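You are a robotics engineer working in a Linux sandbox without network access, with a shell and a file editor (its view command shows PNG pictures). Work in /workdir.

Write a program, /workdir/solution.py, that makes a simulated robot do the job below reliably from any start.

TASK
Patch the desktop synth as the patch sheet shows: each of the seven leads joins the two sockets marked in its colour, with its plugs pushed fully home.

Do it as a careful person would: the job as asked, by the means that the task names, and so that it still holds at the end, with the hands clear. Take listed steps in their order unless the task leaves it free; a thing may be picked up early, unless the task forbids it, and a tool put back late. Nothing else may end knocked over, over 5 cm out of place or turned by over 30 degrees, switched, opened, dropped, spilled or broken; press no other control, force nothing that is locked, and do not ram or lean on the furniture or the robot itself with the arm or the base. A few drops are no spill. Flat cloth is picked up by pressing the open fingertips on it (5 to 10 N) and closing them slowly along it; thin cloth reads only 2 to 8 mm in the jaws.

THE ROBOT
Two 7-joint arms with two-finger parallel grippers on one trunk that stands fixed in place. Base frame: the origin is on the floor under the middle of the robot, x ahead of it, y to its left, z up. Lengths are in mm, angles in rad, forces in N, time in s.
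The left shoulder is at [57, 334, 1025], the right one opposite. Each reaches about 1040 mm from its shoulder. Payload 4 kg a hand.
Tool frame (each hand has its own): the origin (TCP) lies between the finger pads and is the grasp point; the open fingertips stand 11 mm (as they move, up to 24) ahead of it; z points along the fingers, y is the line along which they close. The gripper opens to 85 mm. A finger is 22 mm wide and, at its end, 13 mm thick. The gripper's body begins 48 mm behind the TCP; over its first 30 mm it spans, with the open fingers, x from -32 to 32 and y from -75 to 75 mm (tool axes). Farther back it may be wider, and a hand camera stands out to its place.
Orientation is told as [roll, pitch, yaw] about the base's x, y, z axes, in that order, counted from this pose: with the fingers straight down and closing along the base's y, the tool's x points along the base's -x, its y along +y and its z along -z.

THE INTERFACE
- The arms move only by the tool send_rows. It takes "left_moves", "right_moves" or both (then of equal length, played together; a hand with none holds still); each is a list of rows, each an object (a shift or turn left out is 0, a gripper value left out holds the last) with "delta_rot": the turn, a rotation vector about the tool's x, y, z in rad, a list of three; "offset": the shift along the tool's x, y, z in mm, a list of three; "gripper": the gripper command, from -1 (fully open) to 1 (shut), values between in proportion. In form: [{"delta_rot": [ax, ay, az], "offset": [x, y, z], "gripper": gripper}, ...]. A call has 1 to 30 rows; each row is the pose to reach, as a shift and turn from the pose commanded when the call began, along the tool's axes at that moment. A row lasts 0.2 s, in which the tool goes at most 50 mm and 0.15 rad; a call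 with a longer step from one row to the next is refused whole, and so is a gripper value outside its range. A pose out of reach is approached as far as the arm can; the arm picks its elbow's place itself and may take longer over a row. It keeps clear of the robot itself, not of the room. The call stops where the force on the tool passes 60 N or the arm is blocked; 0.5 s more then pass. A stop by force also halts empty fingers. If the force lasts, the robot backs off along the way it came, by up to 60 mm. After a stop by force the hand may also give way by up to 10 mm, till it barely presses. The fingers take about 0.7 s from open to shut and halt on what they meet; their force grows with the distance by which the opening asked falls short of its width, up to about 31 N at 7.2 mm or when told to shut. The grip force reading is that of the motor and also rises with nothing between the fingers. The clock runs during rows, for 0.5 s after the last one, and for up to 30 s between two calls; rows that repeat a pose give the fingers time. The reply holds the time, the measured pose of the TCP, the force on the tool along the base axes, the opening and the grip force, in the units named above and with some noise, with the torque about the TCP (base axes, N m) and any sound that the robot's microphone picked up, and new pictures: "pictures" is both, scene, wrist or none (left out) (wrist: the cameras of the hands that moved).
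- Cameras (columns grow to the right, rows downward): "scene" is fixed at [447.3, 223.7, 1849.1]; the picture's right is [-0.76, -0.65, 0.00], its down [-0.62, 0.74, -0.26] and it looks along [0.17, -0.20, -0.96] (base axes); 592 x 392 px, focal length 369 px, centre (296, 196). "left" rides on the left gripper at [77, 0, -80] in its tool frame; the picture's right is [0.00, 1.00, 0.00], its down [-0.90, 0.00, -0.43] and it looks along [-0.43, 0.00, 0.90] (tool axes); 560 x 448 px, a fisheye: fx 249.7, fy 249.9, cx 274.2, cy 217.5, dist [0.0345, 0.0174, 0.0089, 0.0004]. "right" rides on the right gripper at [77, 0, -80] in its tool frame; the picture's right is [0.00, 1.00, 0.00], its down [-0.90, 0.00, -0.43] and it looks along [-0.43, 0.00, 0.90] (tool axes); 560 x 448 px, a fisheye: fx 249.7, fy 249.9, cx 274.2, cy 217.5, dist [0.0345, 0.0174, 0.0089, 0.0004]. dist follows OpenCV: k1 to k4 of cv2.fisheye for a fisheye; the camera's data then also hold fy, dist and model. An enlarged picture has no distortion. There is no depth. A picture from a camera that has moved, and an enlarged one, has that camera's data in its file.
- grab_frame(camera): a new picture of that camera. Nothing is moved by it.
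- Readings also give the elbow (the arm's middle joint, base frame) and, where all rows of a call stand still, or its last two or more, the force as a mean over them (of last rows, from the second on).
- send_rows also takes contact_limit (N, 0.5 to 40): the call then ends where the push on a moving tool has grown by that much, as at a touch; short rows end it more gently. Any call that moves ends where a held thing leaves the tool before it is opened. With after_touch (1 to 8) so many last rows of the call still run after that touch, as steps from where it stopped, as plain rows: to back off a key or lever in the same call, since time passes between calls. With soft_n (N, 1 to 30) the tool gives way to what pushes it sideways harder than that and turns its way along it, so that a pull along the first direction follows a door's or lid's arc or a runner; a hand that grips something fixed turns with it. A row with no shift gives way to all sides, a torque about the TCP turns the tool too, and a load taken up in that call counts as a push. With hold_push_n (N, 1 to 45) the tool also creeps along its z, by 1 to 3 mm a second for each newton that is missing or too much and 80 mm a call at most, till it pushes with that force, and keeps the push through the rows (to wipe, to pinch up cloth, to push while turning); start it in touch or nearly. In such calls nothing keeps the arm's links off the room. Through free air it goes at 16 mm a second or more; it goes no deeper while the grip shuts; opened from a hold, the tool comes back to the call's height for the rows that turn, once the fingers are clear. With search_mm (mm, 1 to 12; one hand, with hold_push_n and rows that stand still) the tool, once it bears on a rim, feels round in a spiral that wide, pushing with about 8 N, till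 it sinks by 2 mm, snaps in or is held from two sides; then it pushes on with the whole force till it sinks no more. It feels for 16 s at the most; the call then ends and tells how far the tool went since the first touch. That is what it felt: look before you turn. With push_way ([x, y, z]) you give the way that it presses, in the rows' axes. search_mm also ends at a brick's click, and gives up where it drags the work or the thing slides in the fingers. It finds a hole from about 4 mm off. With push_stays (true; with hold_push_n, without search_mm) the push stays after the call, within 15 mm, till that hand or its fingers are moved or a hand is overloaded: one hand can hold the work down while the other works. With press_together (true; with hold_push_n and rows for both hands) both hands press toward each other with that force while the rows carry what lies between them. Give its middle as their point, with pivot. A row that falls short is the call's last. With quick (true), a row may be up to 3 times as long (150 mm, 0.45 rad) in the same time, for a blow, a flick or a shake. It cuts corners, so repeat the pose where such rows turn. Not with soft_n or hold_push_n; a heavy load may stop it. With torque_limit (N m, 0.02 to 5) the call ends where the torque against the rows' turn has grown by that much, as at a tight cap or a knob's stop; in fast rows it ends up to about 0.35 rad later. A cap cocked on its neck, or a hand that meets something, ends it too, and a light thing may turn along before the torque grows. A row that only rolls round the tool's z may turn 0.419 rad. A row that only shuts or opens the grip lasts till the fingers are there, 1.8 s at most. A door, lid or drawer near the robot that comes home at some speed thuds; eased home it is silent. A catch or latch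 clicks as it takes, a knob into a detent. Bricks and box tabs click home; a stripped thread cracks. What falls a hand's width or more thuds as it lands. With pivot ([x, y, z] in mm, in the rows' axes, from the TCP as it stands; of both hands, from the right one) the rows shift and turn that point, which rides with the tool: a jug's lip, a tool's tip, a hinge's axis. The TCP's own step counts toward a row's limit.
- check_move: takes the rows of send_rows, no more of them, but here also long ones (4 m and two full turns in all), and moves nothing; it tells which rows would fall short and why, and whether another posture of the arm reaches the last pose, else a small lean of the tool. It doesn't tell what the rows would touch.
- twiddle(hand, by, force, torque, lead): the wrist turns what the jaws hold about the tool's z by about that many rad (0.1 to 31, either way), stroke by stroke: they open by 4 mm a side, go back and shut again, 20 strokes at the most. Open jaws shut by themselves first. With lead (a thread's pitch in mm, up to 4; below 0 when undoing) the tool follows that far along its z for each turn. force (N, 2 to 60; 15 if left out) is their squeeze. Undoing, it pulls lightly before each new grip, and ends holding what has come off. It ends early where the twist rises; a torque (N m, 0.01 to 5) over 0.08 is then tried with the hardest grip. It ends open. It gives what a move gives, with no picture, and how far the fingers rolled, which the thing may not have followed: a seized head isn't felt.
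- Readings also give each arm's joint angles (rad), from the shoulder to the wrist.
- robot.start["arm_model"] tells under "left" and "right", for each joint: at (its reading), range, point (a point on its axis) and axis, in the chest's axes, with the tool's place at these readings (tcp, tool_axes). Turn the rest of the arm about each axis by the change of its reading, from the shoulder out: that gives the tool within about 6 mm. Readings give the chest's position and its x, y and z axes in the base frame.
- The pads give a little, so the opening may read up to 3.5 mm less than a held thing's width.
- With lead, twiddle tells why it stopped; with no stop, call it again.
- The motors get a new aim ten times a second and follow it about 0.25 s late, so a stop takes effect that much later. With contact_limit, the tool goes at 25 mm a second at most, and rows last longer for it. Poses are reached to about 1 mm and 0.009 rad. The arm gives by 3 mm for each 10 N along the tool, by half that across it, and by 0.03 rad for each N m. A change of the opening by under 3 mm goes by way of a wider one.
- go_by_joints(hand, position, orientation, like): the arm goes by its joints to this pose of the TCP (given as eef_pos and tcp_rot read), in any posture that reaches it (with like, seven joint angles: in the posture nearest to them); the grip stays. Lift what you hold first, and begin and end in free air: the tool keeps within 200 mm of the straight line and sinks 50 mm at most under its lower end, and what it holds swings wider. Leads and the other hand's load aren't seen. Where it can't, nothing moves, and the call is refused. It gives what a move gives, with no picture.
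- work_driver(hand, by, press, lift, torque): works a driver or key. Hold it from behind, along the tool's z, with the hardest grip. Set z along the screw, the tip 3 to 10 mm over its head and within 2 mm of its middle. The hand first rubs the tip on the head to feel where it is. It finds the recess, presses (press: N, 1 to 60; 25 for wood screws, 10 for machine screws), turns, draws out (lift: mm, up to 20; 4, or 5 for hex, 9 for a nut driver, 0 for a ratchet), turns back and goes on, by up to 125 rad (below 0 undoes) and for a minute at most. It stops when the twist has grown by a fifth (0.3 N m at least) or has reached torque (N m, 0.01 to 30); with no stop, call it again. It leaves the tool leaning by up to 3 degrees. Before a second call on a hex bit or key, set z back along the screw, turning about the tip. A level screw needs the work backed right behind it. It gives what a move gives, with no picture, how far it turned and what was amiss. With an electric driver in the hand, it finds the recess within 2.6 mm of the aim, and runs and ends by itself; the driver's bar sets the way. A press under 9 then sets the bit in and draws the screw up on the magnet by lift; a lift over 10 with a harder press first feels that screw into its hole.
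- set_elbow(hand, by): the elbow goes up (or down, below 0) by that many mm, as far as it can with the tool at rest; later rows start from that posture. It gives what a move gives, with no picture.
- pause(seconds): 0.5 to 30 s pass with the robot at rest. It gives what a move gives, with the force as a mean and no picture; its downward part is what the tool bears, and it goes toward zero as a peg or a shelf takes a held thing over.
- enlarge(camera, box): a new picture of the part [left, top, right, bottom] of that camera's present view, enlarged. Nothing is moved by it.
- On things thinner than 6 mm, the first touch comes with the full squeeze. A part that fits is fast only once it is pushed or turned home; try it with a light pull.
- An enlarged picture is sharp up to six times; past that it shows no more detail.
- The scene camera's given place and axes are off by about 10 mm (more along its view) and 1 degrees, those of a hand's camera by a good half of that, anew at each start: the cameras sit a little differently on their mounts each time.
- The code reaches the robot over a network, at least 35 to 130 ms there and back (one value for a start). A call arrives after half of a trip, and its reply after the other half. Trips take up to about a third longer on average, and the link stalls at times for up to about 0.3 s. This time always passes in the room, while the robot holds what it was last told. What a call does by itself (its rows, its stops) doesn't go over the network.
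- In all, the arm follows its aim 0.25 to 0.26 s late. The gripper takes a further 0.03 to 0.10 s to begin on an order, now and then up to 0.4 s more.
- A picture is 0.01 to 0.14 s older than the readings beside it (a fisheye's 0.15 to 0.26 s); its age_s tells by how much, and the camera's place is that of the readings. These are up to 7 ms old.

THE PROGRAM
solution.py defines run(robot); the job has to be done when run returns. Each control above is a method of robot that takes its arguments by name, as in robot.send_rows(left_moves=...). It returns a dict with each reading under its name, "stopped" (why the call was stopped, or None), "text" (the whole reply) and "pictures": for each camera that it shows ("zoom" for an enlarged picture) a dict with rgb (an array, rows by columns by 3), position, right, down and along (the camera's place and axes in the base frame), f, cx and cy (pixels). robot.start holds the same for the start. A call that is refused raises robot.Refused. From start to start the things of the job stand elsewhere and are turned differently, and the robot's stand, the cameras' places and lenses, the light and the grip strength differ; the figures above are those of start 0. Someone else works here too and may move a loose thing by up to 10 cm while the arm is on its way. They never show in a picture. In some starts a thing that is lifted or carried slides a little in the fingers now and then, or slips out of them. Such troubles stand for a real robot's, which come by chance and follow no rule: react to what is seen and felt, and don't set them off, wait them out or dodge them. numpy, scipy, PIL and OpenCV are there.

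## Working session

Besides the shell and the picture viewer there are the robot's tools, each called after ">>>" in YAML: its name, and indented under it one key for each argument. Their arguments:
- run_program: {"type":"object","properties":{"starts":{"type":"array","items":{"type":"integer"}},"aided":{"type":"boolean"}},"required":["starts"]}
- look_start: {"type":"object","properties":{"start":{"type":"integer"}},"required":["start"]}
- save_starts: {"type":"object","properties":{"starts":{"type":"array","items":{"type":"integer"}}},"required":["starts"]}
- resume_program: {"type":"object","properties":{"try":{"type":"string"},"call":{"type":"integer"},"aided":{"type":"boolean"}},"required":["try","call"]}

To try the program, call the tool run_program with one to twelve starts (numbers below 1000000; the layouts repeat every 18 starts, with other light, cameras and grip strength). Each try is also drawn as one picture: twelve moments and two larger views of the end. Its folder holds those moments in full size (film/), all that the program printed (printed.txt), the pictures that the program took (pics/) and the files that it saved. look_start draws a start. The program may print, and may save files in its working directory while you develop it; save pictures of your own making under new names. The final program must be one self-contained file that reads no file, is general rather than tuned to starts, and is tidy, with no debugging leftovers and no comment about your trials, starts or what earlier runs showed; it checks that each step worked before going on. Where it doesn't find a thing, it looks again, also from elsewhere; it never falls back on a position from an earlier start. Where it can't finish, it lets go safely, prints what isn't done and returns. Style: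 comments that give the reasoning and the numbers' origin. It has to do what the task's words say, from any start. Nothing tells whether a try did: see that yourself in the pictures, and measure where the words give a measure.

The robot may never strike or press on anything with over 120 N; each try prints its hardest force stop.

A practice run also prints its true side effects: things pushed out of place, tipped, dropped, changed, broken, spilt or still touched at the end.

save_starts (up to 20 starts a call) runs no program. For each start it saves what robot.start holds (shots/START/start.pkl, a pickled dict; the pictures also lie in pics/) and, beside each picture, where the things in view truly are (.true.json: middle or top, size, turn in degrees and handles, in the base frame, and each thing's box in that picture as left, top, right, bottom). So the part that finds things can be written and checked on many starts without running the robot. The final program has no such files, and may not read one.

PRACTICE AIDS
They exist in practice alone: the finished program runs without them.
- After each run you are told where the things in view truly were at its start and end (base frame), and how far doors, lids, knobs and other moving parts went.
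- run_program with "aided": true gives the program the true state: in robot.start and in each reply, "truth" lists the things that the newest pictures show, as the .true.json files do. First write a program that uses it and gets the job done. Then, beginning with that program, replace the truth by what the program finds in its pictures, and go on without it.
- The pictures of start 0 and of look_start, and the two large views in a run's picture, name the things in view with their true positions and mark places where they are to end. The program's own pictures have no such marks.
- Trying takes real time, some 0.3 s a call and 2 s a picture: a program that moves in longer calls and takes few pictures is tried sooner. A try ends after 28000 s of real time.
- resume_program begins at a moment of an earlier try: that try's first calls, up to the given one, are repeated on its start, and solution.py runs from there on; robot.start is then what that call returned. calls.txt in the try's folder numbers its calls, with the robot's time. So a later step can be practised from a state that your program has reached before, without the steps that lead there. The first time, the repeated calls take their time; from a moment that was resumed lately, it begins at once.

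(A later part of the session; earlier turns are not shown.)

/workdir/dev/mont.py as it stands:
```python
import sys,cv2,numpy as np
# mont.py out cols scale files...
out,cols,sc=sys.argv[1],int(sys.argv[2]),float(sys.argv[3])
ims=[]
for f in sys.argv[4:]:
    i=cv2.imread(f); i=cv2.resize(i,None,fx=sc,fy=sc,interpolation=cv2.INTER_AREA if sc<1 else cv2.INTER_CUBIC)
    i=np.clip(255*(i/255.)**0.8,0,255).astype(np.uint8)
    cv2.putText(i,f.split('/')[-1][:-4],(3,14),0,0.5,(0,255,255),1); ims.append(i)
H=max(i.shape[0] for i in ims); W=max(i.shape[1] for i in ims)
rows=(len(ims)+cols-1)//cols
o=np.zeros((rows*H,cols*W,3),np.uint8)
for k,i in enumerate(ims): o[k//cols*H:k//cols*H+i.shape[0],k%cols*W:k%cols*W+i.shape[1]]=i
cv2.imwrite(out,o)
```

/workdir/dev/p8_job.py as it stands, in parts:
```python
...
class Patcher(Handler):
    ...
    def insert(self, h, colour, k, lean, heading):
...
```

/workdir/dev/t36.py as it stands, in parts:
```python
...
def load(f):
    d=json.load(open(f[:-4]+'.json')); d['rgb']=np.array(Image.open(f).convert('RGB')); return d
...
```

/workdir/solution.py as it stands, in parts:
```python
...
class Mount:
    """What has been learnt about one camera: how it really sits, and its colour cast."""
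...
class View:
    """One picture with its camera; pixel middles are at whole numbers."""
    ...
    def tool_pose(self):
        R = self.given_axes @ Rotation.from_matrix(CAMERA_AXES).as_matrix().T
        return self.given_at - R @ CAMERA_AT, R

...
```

>>> run_program:
  starts: [1008,2017,3008,4017,5008,6017,7008,8017,9008,10017,11008,12019]
  aided: false

```text
start 1008: the program ran to its end; ended at 1352 s after 727 calls; force stops 0; side effects: none; picture: runs/024_start1008/film.png
truly, at the start (base frame, mm): red synth lead middle [798.0, 206.0, 747.0]; red synth plug middle [699.0, 175.0, 748.0], turned -64.0 degrees; red synth plug middle [703.0, 236.0, 747.0], turned -93.0 degrees; yellow synth lead middle [587.0, -139.0, 743.0]; yellow synth plug middle [551.0, -46.0, 747.0], turned 174.0 degrees; yellow synth plug middle [594.0, -39.0, 747.0], turned 68.0 degrees; white synth lead middle [831.0, -365.0, 743.0]; white synth plug middle [733.0, -385.0, 747.0], turned -96.0 degrees; white synth plug middle [734.0, -341.0, 747.0], turned 93.0 degrees; green synth lead middle [692.0, -317.0, 743.0]; green synth plug middle [596.0, -353.0, 747.0], turned -95.0 degrees; green synth plug middle [595.0, -309.0, 747.0], turned 125.0 degrees; blue synth lead middle [733.0, 456.0, 743.0]; blue synth plug middle [657.0, 391.0, 747.0], turned -83.0 degrees; blue synth plug middle [636.0, 430.0, 747.0], turned 135.0 degrees; orange synth lead middle [664.0, -422.0, 743.0]
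truly, at the end (base frame, mm): red synth lead middle [692.0, 82.0, 892.0]; red synth plug middle [732.0, 83.0, 803.0], turned -129.0 degrees; red synth plug middle [688.0, 41.0, 803.0], turned 125.0 degrees; yellow synth lead middle [746.0, -10.0, 835.0]; yellow synth plug middle [734.0, 43.0, 803.0], turned -129.0 degrees; yellow synth plug middle [691.0, -39.0, 803.0], turned 126.0 degrees; white synth lead middle [746.0, -51.0, 854.0]; white synth plug middle [692.0, -79.0, 803.0], turned 121.0 degrees; white synth plug middle [735.0, 3.0, 803.0], turned -50.0 degrees; green synth lead middle [741.0, 13.0, 863.0]; green synth plug middle [737.0, -37.0, 803.0], turned 121.0 degrees; green synth plug middle [689.0, 1.0, 803.0], turned -35.0 degrees; blue synth lead middle [747.0, -164.0, 871.0]; blue synth plug middle [695.0, -159.0, 804.0], turned 57.0 degrees; blue synth plug middle [740.0, -117.0, 803.0], turned -128.0 degrees; orange synth lead middle [685.0, -152.0, 846.0]
All seven leads are patched.

start 2017: the program ran to its end; ended at 1338 s after 676 calls; force stops 0; side effects: none; picture: runs/024_start2017/film.png
truly, at the start (base frame, mm): red synth lead middle [734.0, 156.0, 743.0]; red synth plug middle [635.0, 144.0, 747.0], turned -115.0 degrees; red synth plug middle [639.0, 187.0, 747.0], turned 98.0 degrees; yellow synth lead middle [612.0, -104.0, 743.0]; yellow synth plug middle [566.0, -15.0, 747.0], turned -180.0 degrees; yellow synth plug middle [608.0, -4.0, 747.0], turned 74.0 degrees; white synth lead middle [673.0, -447.0, 743.0]; white synth plug middle [583.0, -491.0, 747.0], turned -99.0 degrees; white synth plug middle [573.0, -449.0, 747.0], turned 141.0 degrees; green synth lead middle [685.0, -361.0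, 743.0]; green synth plug middle [586.0, -379.0, 747.0], turned -114.0 degrees; green synth plug middle [588.0, -335.0, 747.0], turned 126.0 degrees; blue synth lead middle [679.0, 289.0, 743.0]; blue synth plug middle [593.0, 239.0, 747.0], turned -93.0 degrees; blue synth plug middle [580.0, 281.0, 747.0], turned 125.0 degrees; orange synth lead middle [728.0, -629.0, 743.0]
truly, at the end (base frame, mm): red synth lead middle [727.0, -65.0, 856.0]; red synth plug middle [685.0, -49.0, 803.0], turned 53.0 degrees; red synth plug middle [732.0, -10.0, 803.0], turned -118.0 degrees; yellow synth lead middle [723.0, -83.0, 826.0]; yellow synth plug middle [731.0, -50.0, 803.0], turned -128.0 degrees; yellow synth plug middle [682.0, -129.0, 803.0], turned 131.0 degrees; white synth lead middle [737.0, -141.0, 845.0]; white synth plug middle [681.0, -168.0, 803.0], turned 124.0 degrees; white synth plug middle [729.0, -90.0, 803.0], turned -55.0 degrees; green synth lead middle [738.0, -84.0, 864.0]; green synth plug middle [728.0, -130.0, 803.0], turned 128.0 degrees; green synth plug middle [684.0, -88.0, 803.0], turned -55.0 degrees; blue synth lead middle [729.0, -258.0, 873.0]; blue synth plug middle [677.0, -249.0, 803.0], turned 48.0 degrees; blue synth plug middle [725.0, -210.0, 803.0], turned -125.0 degrees; orange synth lead middle [666.0, -257.0, 846.0]
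All seven leads are patched.

start 3008: the program ran to its end; ended at 1292 s after 667 calls; force stops 0; side effects: none; picture: runs/024_start3008/film.png
truly, at the start (base frame, mm): red synth lead middle [805.0, 359.0, 743.0]; red synth plug middle [725.0, 300.0, 747.0], turned -86.0 degrees; red synth plug middle [707.0, 340.0, 747.0], turned 127.0 degrees; yellow synth lead middle [572.0, -7.0, 743.0]; yellow synth plug middle [547.0, 90.0, 747.0], turned 166.0 degrees; yellow synth plug middle [591.0, 91.0, 747.0], turned 60.0 degrees; white synth lead middle [734.0, -327.0, 743.0]; white synth plug middle [634.0, -336.0, 747.0], turned -120.0 degrees; white synth plug middle [641.0, -292.0, 747.0], turned 120.0 degrees; green synth lead middle [706.0, -236.0, 743.0]; green synth plug middle [608.0, -255.0, 747.0], turned -114.0 degrees; green synth plug middle [609.0, -211.0, 747.0], turned 126.0 degrees; blue synth lead middle [748.0, 477.0, 743.0]; blue synth plug middle [652.0, 449.0, 747.0], turned -107.0 degrees; blue synth plug middle [649.0, 493.0, 747.0], turned 112.0 degrees; orange synth lead middle [713.0, -442.0, 743.0]
truly, at the end (base frame, mm): red synth lead middle [722.0, 92.0, 866.0]; red synth plug middle [668.0, 96.0, 803.0], turned 58.0 degrees; red synth plug middle [712.0, 138.0, 803.0], turned -122.0 degrees; yellow synth lead middle [719.0, 46.0, 849.0]; yellow synth plug middle [714.0, 98.0, 803.0], turned -126.0 degrees; yellow synth plug middle [672.0, 16.0, 803.0], turned 127.0 degrees; white synth lead middle [725.0, 4.0, 858.0]; white synth plug middle [674.0, -24.0, 803.0], turned 126.0 degrees; white synth plug middle [716.0, 58.0, 803.0], turned -52.0 degrees; green synth lead middle [717.0, 73.0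, 852.0]; green synth plug middle [718.0, 18.0, 803.0], turned 124.0 degrees; green synth plug middle [670.0, 56.0, 803.0], turned -50.0 degrees; blue synth lead middle [729.0, -108.0, 874.0]; blue synth plug middle [678.0, -104.0, 803.0], turned 47.0 degrees; blue synth plug middle [722.0, -62.0, 803.0], turned -118.0 degrees; orange synth lead middle [670.0, -103.0, 836.0]
All seven leads are patched.

start 4017: the program ran to its end; ended at 1275 s after 655 calls; force stops 0; side effects: none; picture: runs/024_start4017/film.png
truly, at the start (base frame, mm): red synth lead middle [725.0, 284.0, 743.0]; red synth plug middle [632.0, 248.0, 747.0], turned -101.0 degrees; red synth plug middle [625.0, 291.0, 747.0], turned 112.0 degrees; yellow synth lead middle [581.0, -10.0, 743.0]; yellow synth plug middle [548.0, 84.0, 747.0], turned 172.0 degrees; yellow synth plug middle [592.0, 89.0, 747.0], turned 66.0 degrees; white synth lead middle [716.0, -326.0, 747.0]; white synth plug middle [628.0, -363.0, 747.0], turned -67.0 degrees; white synth plug middle [623.0, -322.0, 749.0], turned -74.0 degrees; green synth lead middle [654.0, -250.0, 744.0]; green synth plug middle [571.0, -237.0, 747.0], turned -102.0 degrees; green synth plug middle [572.0, -193.0, 747.0], turned 95.0 degrees; blue synth lead middle [755.0, 350.0, 743.0]; blue synth plug middle [658.0, 373.0, 747.0], turned -136.0 degrees; blue synth plug middle [677.0, 412.0, 747.0], turned 82.0 degrees; orange synth lead middle [674.0, -441.0, 743.0]
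truly, at the end (base frame, mm): red synth lead middle [737.0, 50.0, 873.0]; red synth plug middle [681.0, 44.0, 803.0], turned 61.0 degrees; red synth plug middle [725.0, 86.0, 803.0], turned -127.0 degrees; yellow synth lead middle [733.0, -2.0, 864.0]; yellow synth plug middle [727.0, 46.0, 803.0], turned -122.0 degrees; yellow synth plug middle [685.0, -36.0, 803.0], turned 127.0 degrees; white synth lead middle [723.0, -40.0, 881.0]; white synth plug middle [687.0, -76.0, 803.0], turned -35.0 degrees; white synth plug middle [729.0, 6.0, 803.0], turned 40.0 degrees; green synth lead middle [730.0, -3.0, 838.0]; green synth plug middle [731.0, -34.0, 803.0], turned 95.0 degrees; green synth plug middle [683.0, 4.0, 803.0], turned -82.0 degrees; blue synth lead middle [741.0, -162.0, 866.0]; blue synth plug middle [690.0, -156.0, 803.0], turned 63.0 degrees; blue synth plug middle [735.0, -114.0, 803.0], turned -141.0 degrees; orange synth lead middle [693.0, -173.0, 841.0]
All seven leads are patched.

start 5008: the program ran to its end; ended at 1297 s after 661 calls; force stops 0; side effects: none; picture: runs/024_start5008/film.png
truly, at the start (base frame, mm): red synth lead middle [812.0, 195.0, 743.0]; red synth plug middle [712.0, 195.0, 747.0], turned -122.0 degrees; red synth plug middle [722.0, 238.0, 747.0], turned 91.0 degrees; yellow synth lead middle [590.0, -66.0, 743.0]; yellow synth plug middle [548.0, 25.0, 747.0], turned 177.0 degrees; yellow synth plug middle [591.0, 34.0, 747.0], turned 71.0 degrees; white synth lead middle [723.0, -412.0, 743.0]; white synth plug middle [625.0, -435.0, 747.0], turned -112.0 degrees; white synth plug middle [625.0, -391.0, 747.0], turned 128.0 degrees; green synth lead middle [690.0, -326.0,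 743.0]; green synth plug middle [593.0, -350.0, 747.0], turned -111.0 degrees; green synth plug middle [592.0, -306.0, 747.0], turned 129.0 degrees; blue synth lead middle [801.0, 375.0, 743.0]; blue synth plug middle [719.0, 319.0, 747.0], turned -89.0 degrees; blue synth plug middle [702.0, 360.0, 747.0], turned 129.0 degrees; orange synth lead middle [693.0, -525.0, 743.0]
truly, at the end (base frame, mm): red synth lead middle [726.0, -4.0, 863.0]; red synth plug middle [671.0, 4.0, 803.0], turned 52.0 degrees; red synth plug middle [718.0, 43.0, 803.0], turned -123.0 degrees; yellow synth lead middle [724.0, -30.0, 829.0]; yellow synth plug middle [717.0, 3.0, 803.0], turned -131.0 degrees; yellow synth plug middle [670.0, -76.0, 803.0], turned 135.0 degrees; white synth lead middle [722.0, -92.0, 850.0]; white synth plug middle [669.0, -116.0, 803.0], turned 124.0 degrees; white synth plug middle [716.0, -37.0, 803.0], turned -60.0 degrees; green synth lead middle [723.0, -28.0, 856.0]; green synth plug middle [716.0, -77.0, 803.0], turned 122.0 degrees; green synth plug middle [670.0, -36.0, 803.0], turned -57.0 degrees; blue synth lead middle [702.0, -193.0, 823.0]; blue synth plug middle [667.0, -196.0, 803.0], turned 57.0 degrees; blue synth plug middle [714.0, -157.0, 803.0], turned -120.0 degrees; orange synth lead middle [727.0, -231.0, 863.0]
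All seven leads are patched.

start 6017: the program ran to its end; ended at 1231 s after 651 calls; force stops 0; side effects: none; picture: runs/024_start6017/film.png
truly, at the start (base frame, mm): red synth lead middle [740.0, 290.0, 743.0]; red synth plug middle [641.0, 302.0, 747.0], turned -129.0 degrees; red synth plug middle [656.0, 343.0, 747.0], turned 84.0 degrees; yellow synth lead middle [580.0, 9.0, 743.0]; yellow synth plug middle [558.0, 107.0, 747.0], turned 165.0 degrees; yellow synth plug middle [602.0, 107.0, 747.0], turned 59.0 degrees; white synth lead middle [718.0, -329.0, 743.0]; white synth plug middle [620.0, -347.0, 747.0], turned -114.0 degrees; white synth plug middle [621.0, -303.0, 747.0], turned 126.0 degrees; green synth lead middle [734.0, -241.0, 743.0]; green synth plug middle [635.0, -256.0, 747.0], turned -116.0 degrees; green synth plug middle [638.0, -212.0, 747.0], turned 124.0 degrees; blue synth lead middle [711.0, 478.0, 743.0]; blue synth plug middle [633.0, 416.0, 747.0], turned -84.0 degrees; blue synth plug middle [614.0, 455.0, 747.0], turned 134.0 degrees; orange synth lead middle [695.0, -451.0, 743.0]
truly, at the end (base frame, mm): red synth lead middle [738.0, 99.0, 867.0]; red synth plug middle [683.0, 107.0, 803.0], turned 51.0 degrees; red synth plug middle [731.0, 144.0, 803.0], turned -113.0 degrees; yellow synth lead middle [730.0, 54.0, 848.0]; yellow synth plug middle [729.0, 104.0, 803.0], turned -127.0 degrees; yellow synth plug middle [678.0, 27.0, 803.0], turned 131.0 degrees; white synth lead middle [729.0, 10.0, 857.0]; white synth plug middle [676.0, -13.0, 803.0], turned 127.0 degrees; white synth plug middle [726.0, 65.0, 803.0], turned -55.0 degrees; green synth lead middle [723.0,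 81.0, 862.0]; green synth plug middle [724.0, 25.0, 803.0], turned 127.0 degrees; green synth plug middle [681.0, 67.0, 803.0], turned -58.0 degrees; blue synth lead middle [718.0, -100.0, 832.0]; blue synth plug middle [671.0, -92.0, 803.0], turned 60.0 degrees; blue synth plug middle [720.0, -55.0, 803.0], turned -114.0 degrees; orange synth lead middle [688.0, -117.0, 899.0]
All seven leads are patched.

start 7008: the program ran to its end; ended at 1342 s after 661 calls; force stops 0; side effects: none; picture: runs/024_start7008/film.png
truly, at the start (base frame, mm): red synth lead middle [801.0, 409.0, 743.0]; red synth plug middle [716.0, 356.0, 747.0], turned -90.0 degrees; red synth plug middle [701.0, 398.0, 747.0], turned 123.0 degrees; yellow synth lead middle [568.0, -1.0, 743.0]; yellow synth plug middle [545.0, 96.0, 747.0], turned 166.0 degrees; yellow synth plug middle [589.0, 97.0, 747.0], turned 60.0 degrees; white synth lead middle [758.0, -286.0, 743.0]; white synth plug middle [659.0, -301.0, 747.0], turned -116.0 degrees; white synth plug middle [662.0, -258.0, 747.0], turned 124.0 degrees; green synth lead middle [701.0, -193.0, 743.0]; green synth plug middle [604.0, -217.0, 747.0], turned -111.0 degrees; green synth plug middle [603.0, -173.0, 747.0], turned 129.0 degrees; blue synth lead middle [808.0, 500.0, 743.0]; blue synth plug middle [708.0, 501.0, 747.0], turned -124.0 degrees; blue synth plug middle [719.0, 544.0, 747.0], turned 94.0 degrees; orange synth lead middle [705.0, -429.0, 743.0]
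truly, at the end (base frame, mm): red synth lead middle [715.0, 139.0, 865.0]; red synth plug middle [660.0, 144.0, 803.0], turned 50.0 degrees; red synth plug middle [706.0, 185.0, 803.0], turned -105.0 degrees; yellow synth lead middle [697.0, 81.0, 841.0]; yellow synth plug middle [706.0, 145.0, 803.0], turned -127.0 degrees; yellow synth plug middle [660.0, 65.0, 803.0], turned 132.0 degrees; white synth lead middle [716.0, 51.0, 850.0]; white synth plug middle [661.0, 25.0, 803.0], turned 125.0 degrees; white synth plug middle [706.0, 105.0, 803.0], turned -58.0 degrees; green synth lead middle [705.0, 118.0, 845.0]; green synth plug middle [707.0, 65.0, 803.0], turned 126.0 degrees; green synth plug middle [660.0, 104.0, 803.0], turned -53.0 degrees; blue synth lead middle [683.0, -14.0, 893.0]; blue synth plug middle [707.0, -15.0, 803.0], turned -125.0 degrees; blue synth plug middle [661.0, -56.0, 803.0], turned 124.0 degrees; orange synth lead middle [655.0, -73.0, 854.0]
All seven leads are patched.

start 8017: the program ran to its end; ended at 1339 s after 652 calls; force stops 0; side effects: none; picture: runs/024_start8017/film.png
truly, at the start (base frame, mm): red synth lead middle [777.0, 416.0, 743.0]; red synth plug middle [702.0, 351.0, 747.0], turned 163.0 degrees; red synth plug middle [680.0, 389.0, 747.0], turned -92.0 degrees; yellow synth lead middle [554.0, -51.0, 743.0]; yellow synth plug middle [544.0, 49.0, 747.0], turned 158.0 degrees; yellow synth plug middle [587.0, 44.0, 747.0], turned 52.0 degrees; white synth lead middle [712.0, -268.0, 743.0]; white synth plug middle [613.0, -284.0, 747.0], turned -115.0 degrees; white synth plug middle [616.0, -240.0, 747.0], turned 125.0 degrees; green synth lead middle [712.0, -186.0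, 743.0]; green synth plug middle [613.0, -203.0, 747.0], turned -115.0 degrees; green synth plug middle [616.0, -159.0, 747.0], turned 125.0 degrees; blue synth lead middle [703.0, 456.0, 743.0]; blue synth plug middle [604.0, 471.0, 747.0], turned -144.0 degrees; blue synth plug middle [620.0, 512.0, 747.0], turned 90.0 degrees; orange synth lead middle [789.0, -347.0, 743.0]
truly, at the end (base frame, mm): red synth lead middle [733.0, 143.0, 852.0]; red synth plug middle [680.0, 156.0, 803.0], turned 58.0 degrees; red synth plug middle [728.0, 193.0, 803.0], turned -124.0 degrees; yellow synth lead middle [728.0, 102.0, 846.0]; yellow synth plug middle [726.0, 153.0, 803.0], turned -142.0 degrees; yellow synth plug middle [674.0, 76.0, 803.0], turned 136.0 degrees; white synth lead middle [727.0, 57.0, 849.0]; white synth plug middle [672.0, 37.0, 803.0], turned 114.0 degrees; white synth plug middle [723.0, 113.0, 803.0], turned -55.0 degrees; green synth lead middle [729.0, 120.0, 873.0]; green synth plug middle [720.0, 74.0, 803.0], turned 118.0 degrees; green synth plug middle [677.0, 116.0, 803.0], turned -54.0 degrees; blue synth lead middle [717.0, -54.0, 872.0]; blue synth plug middle [666.0, -43.0, 803.0], turned 50.0 degrees; blue synth plug middle [715.0, -6.0, 803.0], turned -132.0 degrees; orange synth lead middle [667.0, -60.0, 836.0]
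All seven leads are patched.

start 9008: the program ran to its end; ended at 1352 s after 687 calls; force stops 0; side effects: none; picture: runs/024_start9008/film.png
truly, at the start (base frame, mm): red synth lead middle [748.0, 287.0, 743.0]; red synth plug middle [652.0, 260.0, 747.0], turned -107.0 degrees; red synth plug middle [650.0, 304.0, 747.0], turned 106.0 degrees; yellow synth lead middle [559.0, -24.0, 743.0]; yellow synth plug middle [556.0, 76.0, 747.0], turned 154.0 degrees; yellow synth plug middle [599.0, 68.0, 747.0], turned 48.0 degrees; white synth lead middle [689.0, -353.0, 745.0]; white synth plug middle [598.0, -395.0, 747.0], turned 103.0 degrees; white synth plug middle [589.0, -358.0, 747.0], turned 97.0 degrees; green synth lead middle [665.0, -322.0, 743.0]; green synth plug middle [566.0, -303.0, 747.0], turned -121.0 degrees; green synth plug middle [584.0, -263.0, 747.0], turned 85.0 degrees; blue synth lead middle [777.0, 442.0, 743.0]; blue synth plug middle [689.0, 395.0, 747.0], turned -95.0 degrees; blue synth plug middle [677.0, 438.0, 747.0], turned 123.0 degrees; orange synth lead middle [771.0, -476.0, 743.0]
truly, at the end (base frame, mm): red synth lead middle [720.0, 51.0, 848.0]; red synth plug middle [668.0, 59.0, 803.0], turned 57.0 degrees; red synth plug middle [714.0, 99.0, 803.0], turned -114.0 degrees; yellow synth lead middle [717.0, 6.0, 829.0]; yellow synth plug middle [714.0, 59.0, 803.0], turned -123.0 degrees; yellow synth plug middle [668.0, -21.0, 803.0], turned 124.0 degrees; white synth lead middle [722.0, -35.0, 851.0]; white synth plug middle [669.0, -61.0, 803.0], turned 127.0 degrees; white synth plug middle [714.0, 19.0, 803.0], turned -56.0 degrees; green synth lead middle [722.0, 26.0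, 862.0]; green synth plug middle [715.0, -21.0, 803.0], turned 135.0 degrees; green synth plug middle [669.0, 19.0, 803.0], turned -55.0 degrees; blue synth lead middle [720.0, -147.0, 872.0]; blue synth plug middle [669.0, -141.0, 803.0], turned 54.0 degrees; blue synth plug middle [715.0, -101.0, 803.0], turned -122.0 degrees; orange synth lead middle [668.0, -156.0, 839.0]
All seven leads are patched.

start 10017: the program ran to its end; ended at 1405 s after 700 calls; force stops 0; side effects: none; picture: runs/024_start10017/film.png
truly, at the start (base frame, mm): red synth lead middle [752.0, 202.0, 743.0]; red synth plug middle [653.0, 191.0, 747.0], turned -116.0 degrees; red synth plug middle [658.0, 235.0, 747.0], turned 97.0 degrees; yellow synth lead middle [582.0, -224.0, 743.0]; yellow synth plug middle [550.0, -129.0, 747.0], turned 171.0 degrees; yellow synth plug middle [594.0, -124.0, 747.0], turned 65.0 degrees; white synth lead middle [822.0, -461.0, 743.0]; white synth plug middle [723.0, -445.0, 747.0], turned -134.0 degrees; white synth plug middle [740.0, -404.0, 747.0], turned 106.0 degrees; green synth lead middle [681.0, -328.0, 743.0]; green synth plug middle [600.0, -387.0, 747.0], turned -90.0 degrees; green synth plug middle [583.0, -347.0, 747.0], turned 154.0 degrees; blue synth lead middle [788.0, 318.0, 743.0]; blue synth plug middle [688.0, 319.0, 747.0], turned -124.0 degrees; blue synth plug middle [698.0, 361.0, 747.0], turned 95.0 degrees; orange synth lead middle [824.0, -540.0, 743.0]
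truly, at the end (base frame, mm): red synth lead middle [741.0, -9.0, 863.0]; red synth plug middle [687.0, 1.0, 803.0], turned 49.0 degrees; red synth plug middle [735.0, 37.0, 803.0], turned -118.0 degrees; yellow synth lead middle [730.0, -31.0, 827.0]; yellow synth plug middle [733.0, -3.0, 803.0], turned -133.0 degrees; yellow synth plug middle [681.0, -79.0, 803.0], turned 132.0 degrees; white synth lead middle [729.0, -97.0, 853.0]; white synth plug middle [678.0, -119.0, 803.0], turned 125.0 degrees; white synth plug middle [730.0, -42.0, 803.0], turned -59.0 degrees; green synth lead middle [738.0, -34.0, 849.0]; green synth plug middle [727.0, -82.0, 803.0], turned 124.0 degrees; green synth plug middle [684.0, -39.0, 803.0], turned -57.0 degrees; blue synth lead middle [716.0, -196.0, 823.0]; blue synth plug middle [672.0, -199.0, 803.0], turned 69.0 degrees; blue synth plug middle [721.0, -162.0, 803.0], turned -140.0 degrees; orange synth lead middle [696.0, -223.0, 899.0]
All seven leads are patched.

start 11008: the program ran to its end; ended at 1462 s after 765 calls; force stops 0; side effects: none; picture: runs/024_start11008/film.png
truly, at the start (base frame, mm): red synth lead middle [835.0, 269.0, 743.0]; red synth plug middle [739.0, 240.0, 747.0], turned -95.0 degrees; red synth plug middle [736.0, 283.0, 747.0], turned 108.0 degrees; yellow synth lead middle [543.0, -78.0, 743.0]; yellow synth plug middle [562.0, 20.0, 747.0], turned 141.0 degrees; yellow synth plug middle [602.0, 3.0, 747.0], turned 35.0 degrees; white synth lead middle [731.0, -394.0, 743.0]; white synth plug middle [631.0, -399.0, 747.0], turned -122.0 degrees; white synth plug middle [639.0, -355.0, 747.0], turned 118.0 degrees; green synth lead middle [663.0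, -255.0, 744.0]; green synth plug middle [574.0, -229.0, 747.0], turned -121.0 degrees; green synth plug middle [587.0, -187.0, 747.0], turned 80.0 degrees; blue synth lead middle [743.0, 360.0, 743.0]; blue synth plug middle [648.0, 390.0, 747.0], turned -140.0 degrees; blue synth plug middle [670.0, 428.0, 747.0], turned 78.0 degrees; orange synth lead middle [764.0, -477.0, 743.0]
truly, at the end (base frame, mm): red synth lead middle [747.0, 48.0, 860.0]; red synth plug middle [693.0, 57.0, 803.0], turned 51.0 degrees; red synth plug middle [741.0, 95.0, 803.0], turned -117.0 degrees; yellow synth lead middle [728.0, 0.0, 855.0]; yellow synth plug middle [740.0, 55.0, 803.0], turned -116.0 degrees; yellow synth plug middle [690.0, -23.0, 803.0], turned 132.0 degrees; white synth lead middle [747.0, -33.0, 858.0]; white synth plug middle [688.0, -63.0, 803.0], turned 128.0 degrees; white synth plug middle [738.0, 15.0, 803.0], turned -62.0 degrees; green synth lead middle [738.0, 17.0, 847.0]; green synth plug middle [736.0, -25.0, 803.0], turned 112.0 degrees; green synth plug middle [692.0, 17.0, 803.0], turned -78.0 degrees; blue synth lead middle [736.0, -153.0, 853.0]; blue synth plug middle [684.0, -143.0, 803.0], turned 54.0 degrees; blue synth plug middle [732.0, -105.0, 803.0], turned -128.0 degrees; orange synth lead middle [685.0, -158.0, 837.0]
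yellow lead: the yellow plug did not go into its socket
All seven leads are patched.

start 12019: the program ran to its end; ended at 2777 s after 1429 calls; force stops 0; side effects: none; picture: runs/024_start12019/film.png
truly, at the start (base frame, mm): red synth lead middle [676.0, 163.0, 743.0]; red synth plug middle [576.0, 157.0, 747.0], turned -119.0 degrees; red synth plug middle [583.0, 201.0, 747.0], turned 94.0 degrees; yellow synth lead middle [603.0, -248.0, 754.0]; yellow synth plug middle [576.0, -195.0, 747.0], turned 104.0 degrees; yellow synth plug middle [620.0, -192.0, 747.0], turned 54.0 degrees; white synth lead middle [817.0, -449.0, 743.0]; white synth plug middle [722.0, -480.0, 747.0], turned -119.0 degrees; white synth plug middle [717.0, -436.0, 747.0], turned 135.0 degrees; green synth lead middle [649.0, -318.0, 745.0]; green synth plug middle [576.0, -301.0, 747.0], turned -97.0 degrees; green synth plug middle [575.0, -257.0, 747.0], turned 92.0 degrees; blue synth lead middle [786.0, 298.0, 743.0]; blue synth plug middle [701.0, 245.0, 747.0], turned -91.0 degrees; blue synth plug middle [687.0, 286.0, 747.0], turned 127.0 degrees; orange synth lead middle [696.0, -499.0, 743.0]
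truly, at the end (base frame, mm): red synth lead middle [742.0, -45.0, 877.0]; red synth plug middle [690.0, -44.0, 803.0], turned 53.0 degrees; red synth plug middle [733.0, 0.0, 803.0], turned -119.0 degrees; yellow synth lead middle [735.0, -102.0, 829.0]; yellow synth plug middle [697.0, -124.0, 803.0], turned 68.0 degrees; yellow synth plug middle [736.0, -40.0, 803.0], turned 55.0 degrees; white synth lead middle [804.0, -127.0, 853.0]; white synth plug middle [734.0, -84.0, 829.0], turned -99.0 degrees; white synth plug middle [725.0, -150.0, 802.0], turned -81.0 degrees; green synth lead middle [749.0, -72.0, 877.0]; green synth plug middle [694.0, -84.0, 803.0], turned 151.0 degrees; green synth plug middle [743.0, -120.0, 803.0], turned 158.0 degrees; blue synth lead middle [729.0, -192.0, 870.0]; blue synth plug middle [750.0, -200.0, 803.0], turned -139.0 degrees; blue synth plug middle [707.0, -243.0, 803.0], turned 134.0 degrees; orange synth lead middle [762.0, -286.0, 857.0]
yellow lead: the right fingers met something beside the yellow plug
white lead: the right jaws closed to 0.0 mm, not on a barrel
white lead: stopped in row 3 (left hand): the force on the tool changed by as much as was asked; the commanded pose now lies on the row's line, as far along as the tool got
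white lead: stopped in row 10 (left hand): the force on the tool changed by as much as was asked; the commanded pose now lies on the row's line, as far along as the tool got
white lead: stopped in row 11 (left hand): the force on the tool changed by as much as was asked; the commanded pose now lies on the row's line, as far along as the tool got
white lead: stopped in row 12 (left hand): the force on the tool changed by as much as was asked; the commanded pose now lies on the row's line, as far along as the tool got
white lead: stopped in row 11 (left hand): the force on the tool changed by as much as was asked; the commanded pose now lies on the row's line, as far along as the tool got
white lead: stopped in row 23 (left hand): the arm was blocked; the commanded pose is now the measured one
white lead: stopped in row 23 (left hand): the arm was blocked; the commanded pose is now the measured one
white lead: stopped in row 22 (left hand): the arm was blocked; the commanded pose is now the measured one
The white lead is put down where it is: stopped in row 11 (left hand): the force on the tool changed by as much as was asked; the commanded pose now lies on the row's line, as far along as the tool got
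white lead: the white lead was not found
white lead: the white lead was not found
white lead: the white lead was not found
white lead: the white lead was not found
white lead: the white lead was not found
white lead: the white lead was not found
white lead: the white lead was not found
white lead: the white lead was not found
white lead: the white lead was not found
white lead: the white lead was not found
white lead: the white lead was not found
white lead: the white lead was not found
white lead: the white lead was not found
white lead: the white lead was not found
white lead: the white lead was not found
white lead: the white lead was not found
white lead: the white lead was not found
white lead: the white lead was not found
Not done: these leads are not patched: white
```

```bash
cd /workdir; ls runs/024_start12019 | head; wc -l runs/024_start12019/calls.txt; sed -n '1,5p' runs/024_start12019/calls.txt | cut -c1-300; cat runs/024_start12019/printed.txt | head -5
```

```text
calls.txt
film
film.png
pics
printed.txt
solution.py
1429 runs/024_start12019/calls.txt
1 7.4 s go_by_joints
2 14.2 s go_by_joints
3 30.0 s go_by_joints
4 31.1 s pause
5 31.3 s enlarge
yellow lead: the right fingers met something beside the yellow plug
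white lead: the right jaws closed to 0.0 mm, not on a barrel
white lead: stopped in row 3 (left hand): the force on the tool changed by as much as was asked; the commanded pose now lies on the row's line, as far along as the tool got
white lead: stopped in row 10 (left hand): the force on the tool changed by as much as was asked; the commanded pose now lies on the row's line, as far along as the tool got
white lead: stopped in row 11 (left hand): the force on the tool changed by as much as was asked; the commanded pose now lies on the row's line, as far along as the tool got
```

View /workdir/runs/024_start12019/film.png

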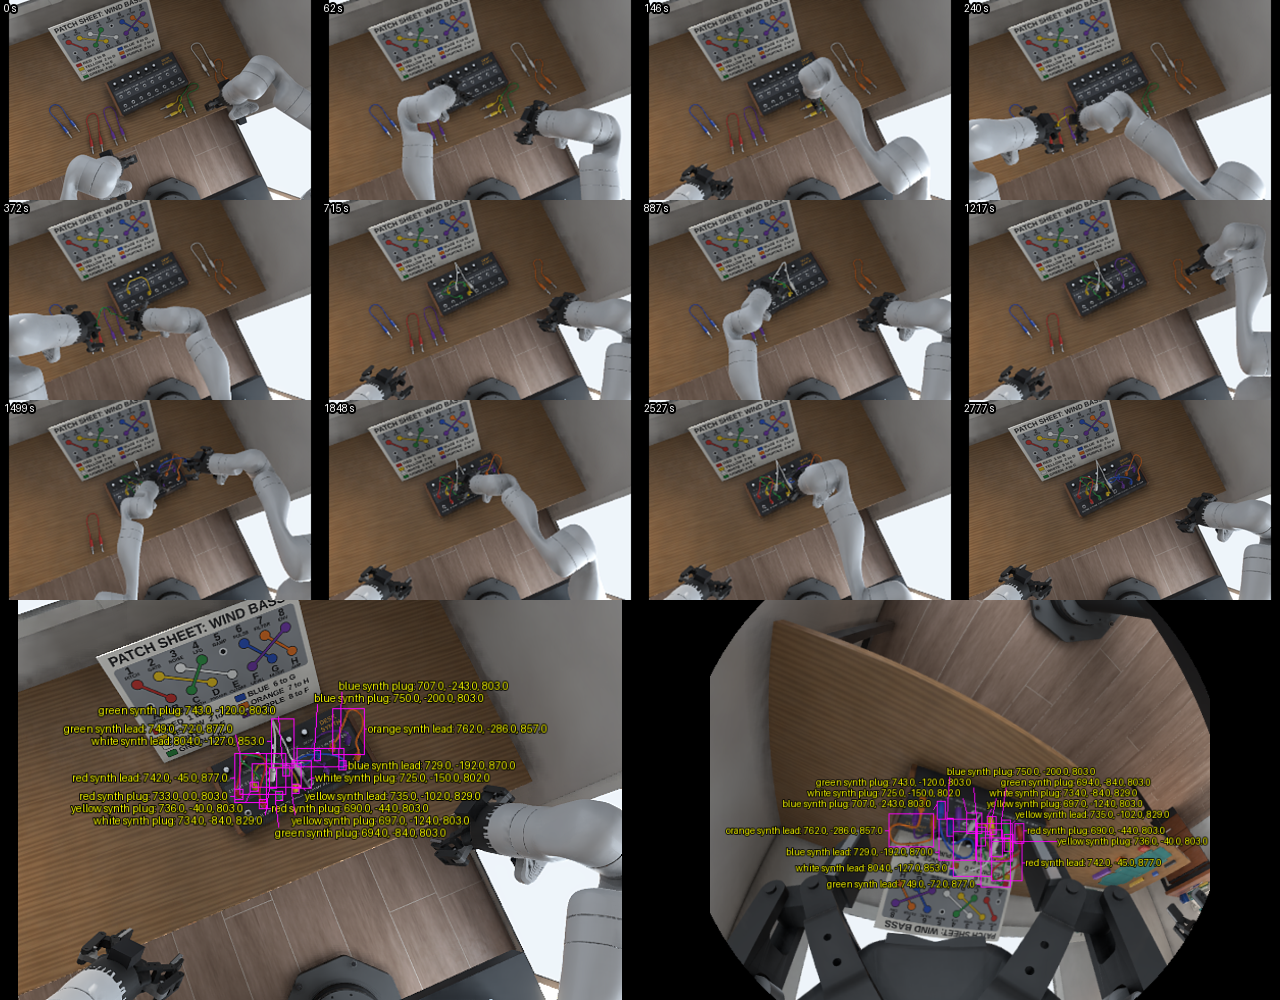

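```bash
cd /workdir; cat > dev/pc.py <<'E'
# pictures of a final-build run between two times: call, time, file, camera TCP
import sys,glob,re,json,os
sys.path.insert(0,'/workdir/dev'); import numpy as np
d,a,b=sys.argv[1],float(sys.argv[2]),float(sys.argv[3])
L=[l.split() for l in open(d+'/calls.txt') if re.search('enlarge|grab_frame',l)]
F=[f for f in sorted(glob.glob(d+'/pics/*.png'),key=lambda f:int(f.split('/')[-1].split('_')[0])) if '/000_' not in f]
for l,f in zip(L,F):
    if a<=float(l[1])<=b:
        j=json.load(open(f[:-4]+'.json')); print('#'+l[0],l[1],f.split('/')[-1],np.round(j['position']).astype(int).tolist())
E
python dev/pc.py runs/024_start12019 470 800; awk '$2>=560 && $2<=800 {printf "%s:%s:%s ", $1,$2,substr($4,1,4)}' runs/024_start12019/calls.txt
```

```text
#242 474.3 282_zoom.png [575, -218, 1058]
#245 479.0 285_zoom.png [658, -469, 1035]
#249 485.3 289_zoom.png [651, -443, 966]
#261 513.1 302_zoom.png [610, 207, 1129]
#263 516.5 304_zoom.png [610, 207, 1129]
#265 520.1 307_zoom.png [503, 155, 1050]
#267 525.2 309_zoom.png [549, 96, 943]
#274 549.3 317_zoom.png [609, -207, 1130]
#276 552.0 319_zoom.png [609, -207, 1130]
#278 554.8 321_zoom.png [474, -138, 1064]
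#280 558.4 323_zoom.png [525, -65, 998]
#284 570.2 327_zoom.png [645, -15, 952]
#305 609.6 350_zoom.png [617, -251, 965]
#362 688.8 409_zoom.png [637, -231, 849]
#373 710.0 420_zoom.png [589, -243, 1058]
#378 724.7 426_zoom.png [641, 3, 913]
#386 743.8 434_zoom.png [574, -218, 1059]
#391 757.2 440_zoom.png [624, 0, 885]
281:561.4:send 282:564.1:send 283:570.1:send 284:570.2:enla 285:574.2:send 286:575.1:send 287:577.3:send 288:578.3:send 289:579.4:send 290:580.4:send 291:581.5:send 292:582.5:send 293:583.5:send 294:585.8:send 295:586.8:send 296:589.0:send 297:591.3:send 298:592.5:send 299:594.4:send 300:595.6:send 301:596.9:send 302:603.5:send 303:607.1:go_b 304:609.5:send 305:609.6:enla 306:613.9:send 307:614.8:send 308:615.6:send 309:617.7:send 310:618.6:send 311:619.5:send 312:621.4:send 313:622.2:send 314:623.0:send 315:625.1:send 316:625.9:send 317:626.8:send 318:628.7:send 319:629.6:send 320:630.6:send 321:631.5:send 322:633.6:send 323:634.5:send 324:635.3:send 325:637.3:send 326:638.1:send 327:638.9:send 328:640.9:send 329:641.7:send 330:642.6:send 331:644.8:send 332:645.6:send 333:646.6:send 334:647.5:send 335:649.7:send 336:650.5:send 337:651.4:send 338:653.5:send 339:654.6:send 340:655.4:send 341:657.7:send 342:658.8:send 343:659.6:send 344:662.3:send 345:663.4:send 346:664.2:send 347:666.6:send 348:667.6:send 349:668.6:send 350:669.7:send 351:670.7:send 352:671.8:send 353:672.8:send 354:673.9:send 355:676.1:send 356:678.3:send 357:680.5:send 358:682.8:send 359:685.0:send 360:686.3:send 361:688.6:send 362:688.8:enla 363:691.5:send 364:692.9:send 365:694.2:send 366:695.2:send 367:696.6:paus 368:698.9:send 369:704.0:send 370:705.5:send 371:708.7:go_b 372:709.9:paus 373:710.0:enla 374:714.8:go_b 375:715.7:send 376:719.0:go_b 377:724.6:send 378:724.7:enla 379:727.0:send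 380:728.4:paus 381:730.7:send 382:735.9:send 383:739.1:go_b 384:742.5:go_b 385:743.6:paus 386:743.8:enla 387:747.6:go_b 388:748.5:send 389:751.6:go_b 390:757.1:send 391:757.2:enla 392:759.9:send 393:760.9:send 394:762.6:send 395:767.2:send 396:769.0:send 397:770.0:send 398:771.6:send 399:772.8:send 400:774.3:send 401:775.3:send 402:777.2:send 403:778.4:send 404:782.9:send 405:784.4:send 406:785.3:send 407:786.7:send 408:787.5:send 409:788.9:send 410:789.7:send 411:791.1:send 412:792.0:send 413:795.1:send 414:796.2:send 415:798.3:send 416:799.3:send 
```

```bash
cd /workdir; P=runs/024_start12019/pics; python dev/mont.py v/a.png 4 0.62 $P/317_zoom.png $P/321_zoom.png $P/323_zoom.png $P/327_zoom.png $P/350_zoom.png $P/409_zoom.png $P/420_zoom.png $P/426_zoom.png $P/434_zoom.png $P/440_zoom.png $P/309_zoom.png $P/282_zoom.png
```

```text
(no output)
```

View /workdir/v/a.png

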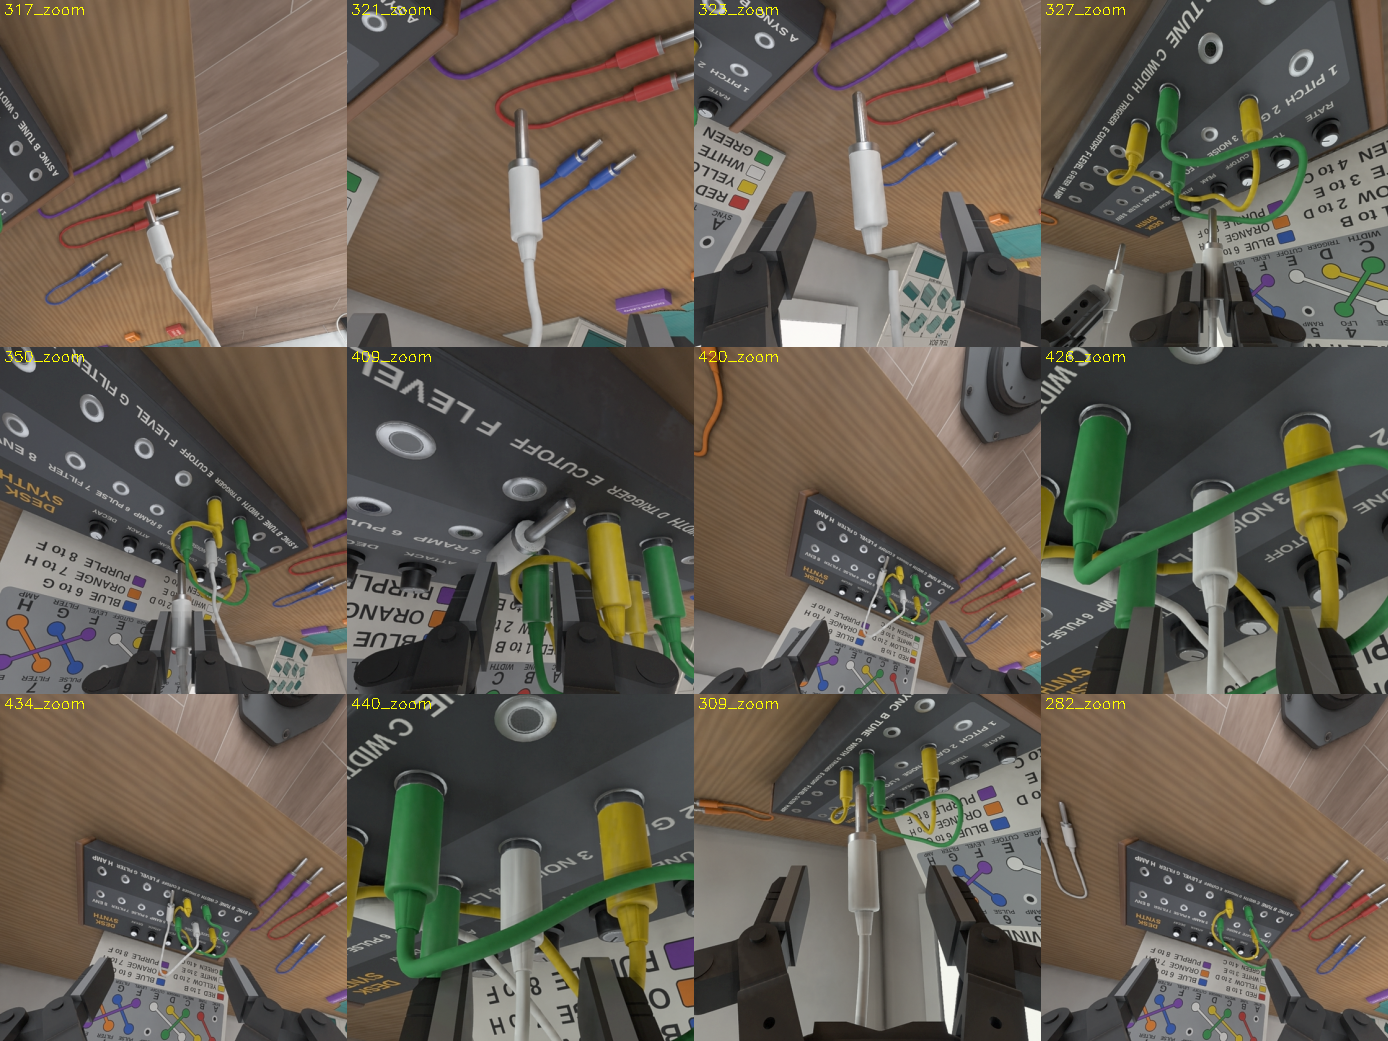

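```bash
cd /workdir; P=runs/024_start12019/pics; python dev/mont.py v/a.png 2 1.3 $P/350_zoom.png $P/409_zoom.png; python - <<'E'
import sys,json; sys.path.insert(0,'/workdir')
from solution import *
np.set_printoptions(suppress=True,precision=2,linewidth=200)
for n in (317,319,321,323,327,350,409,426,440):
    j=json.load(open(f'/workdir/runs/024_start12019/pics/{n}_zoom.json')); j['rgb']=None
    p,R=View(j,Mount()).tool_pose(); z=R[:,2]; print(n,p,'lean',np.degrees(np.arccos(-z[2])).round(1),'head',np.degrees(np.arctan2(z[1],z[0])).round(1),j.get('age_s'))
E
python dev/pc.py runs/024_start12019 800 1060
```

```text
317 [ 674.86 -118.96 1114.05] lean 38.0 head 53.5 0.166
319 [ 674.86 -118.96 1114.05] lean 38.0 head 53.5 0.165
321 [ 539.91  -50.77 1048.83] lean 38.1 head 53.1 0.177
323 [589.48  21.11 968.83] lean 31.0 head 53.0 0.17
327 [733.04 -81.4  941.41] lean 40.6 head -36.9 0.183
350 [ 695.71 -173.94  948.85] lean 37.8 head 44.6 0.188
409 [ 718.   -156.14  835.9 ] lean 39.5 head 43.3 0.176
426 [719.21 -67.57 878.71] lean 28.1 head -42.2 0.176
440 [712.03 -65.79 869.23] lean 37.9 head -36.8 0.185
#549 1043.7 604_zoom.png [574, -219, 1059]
#554 1053.7 609_zoom.png [542, 132, 1035]
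```

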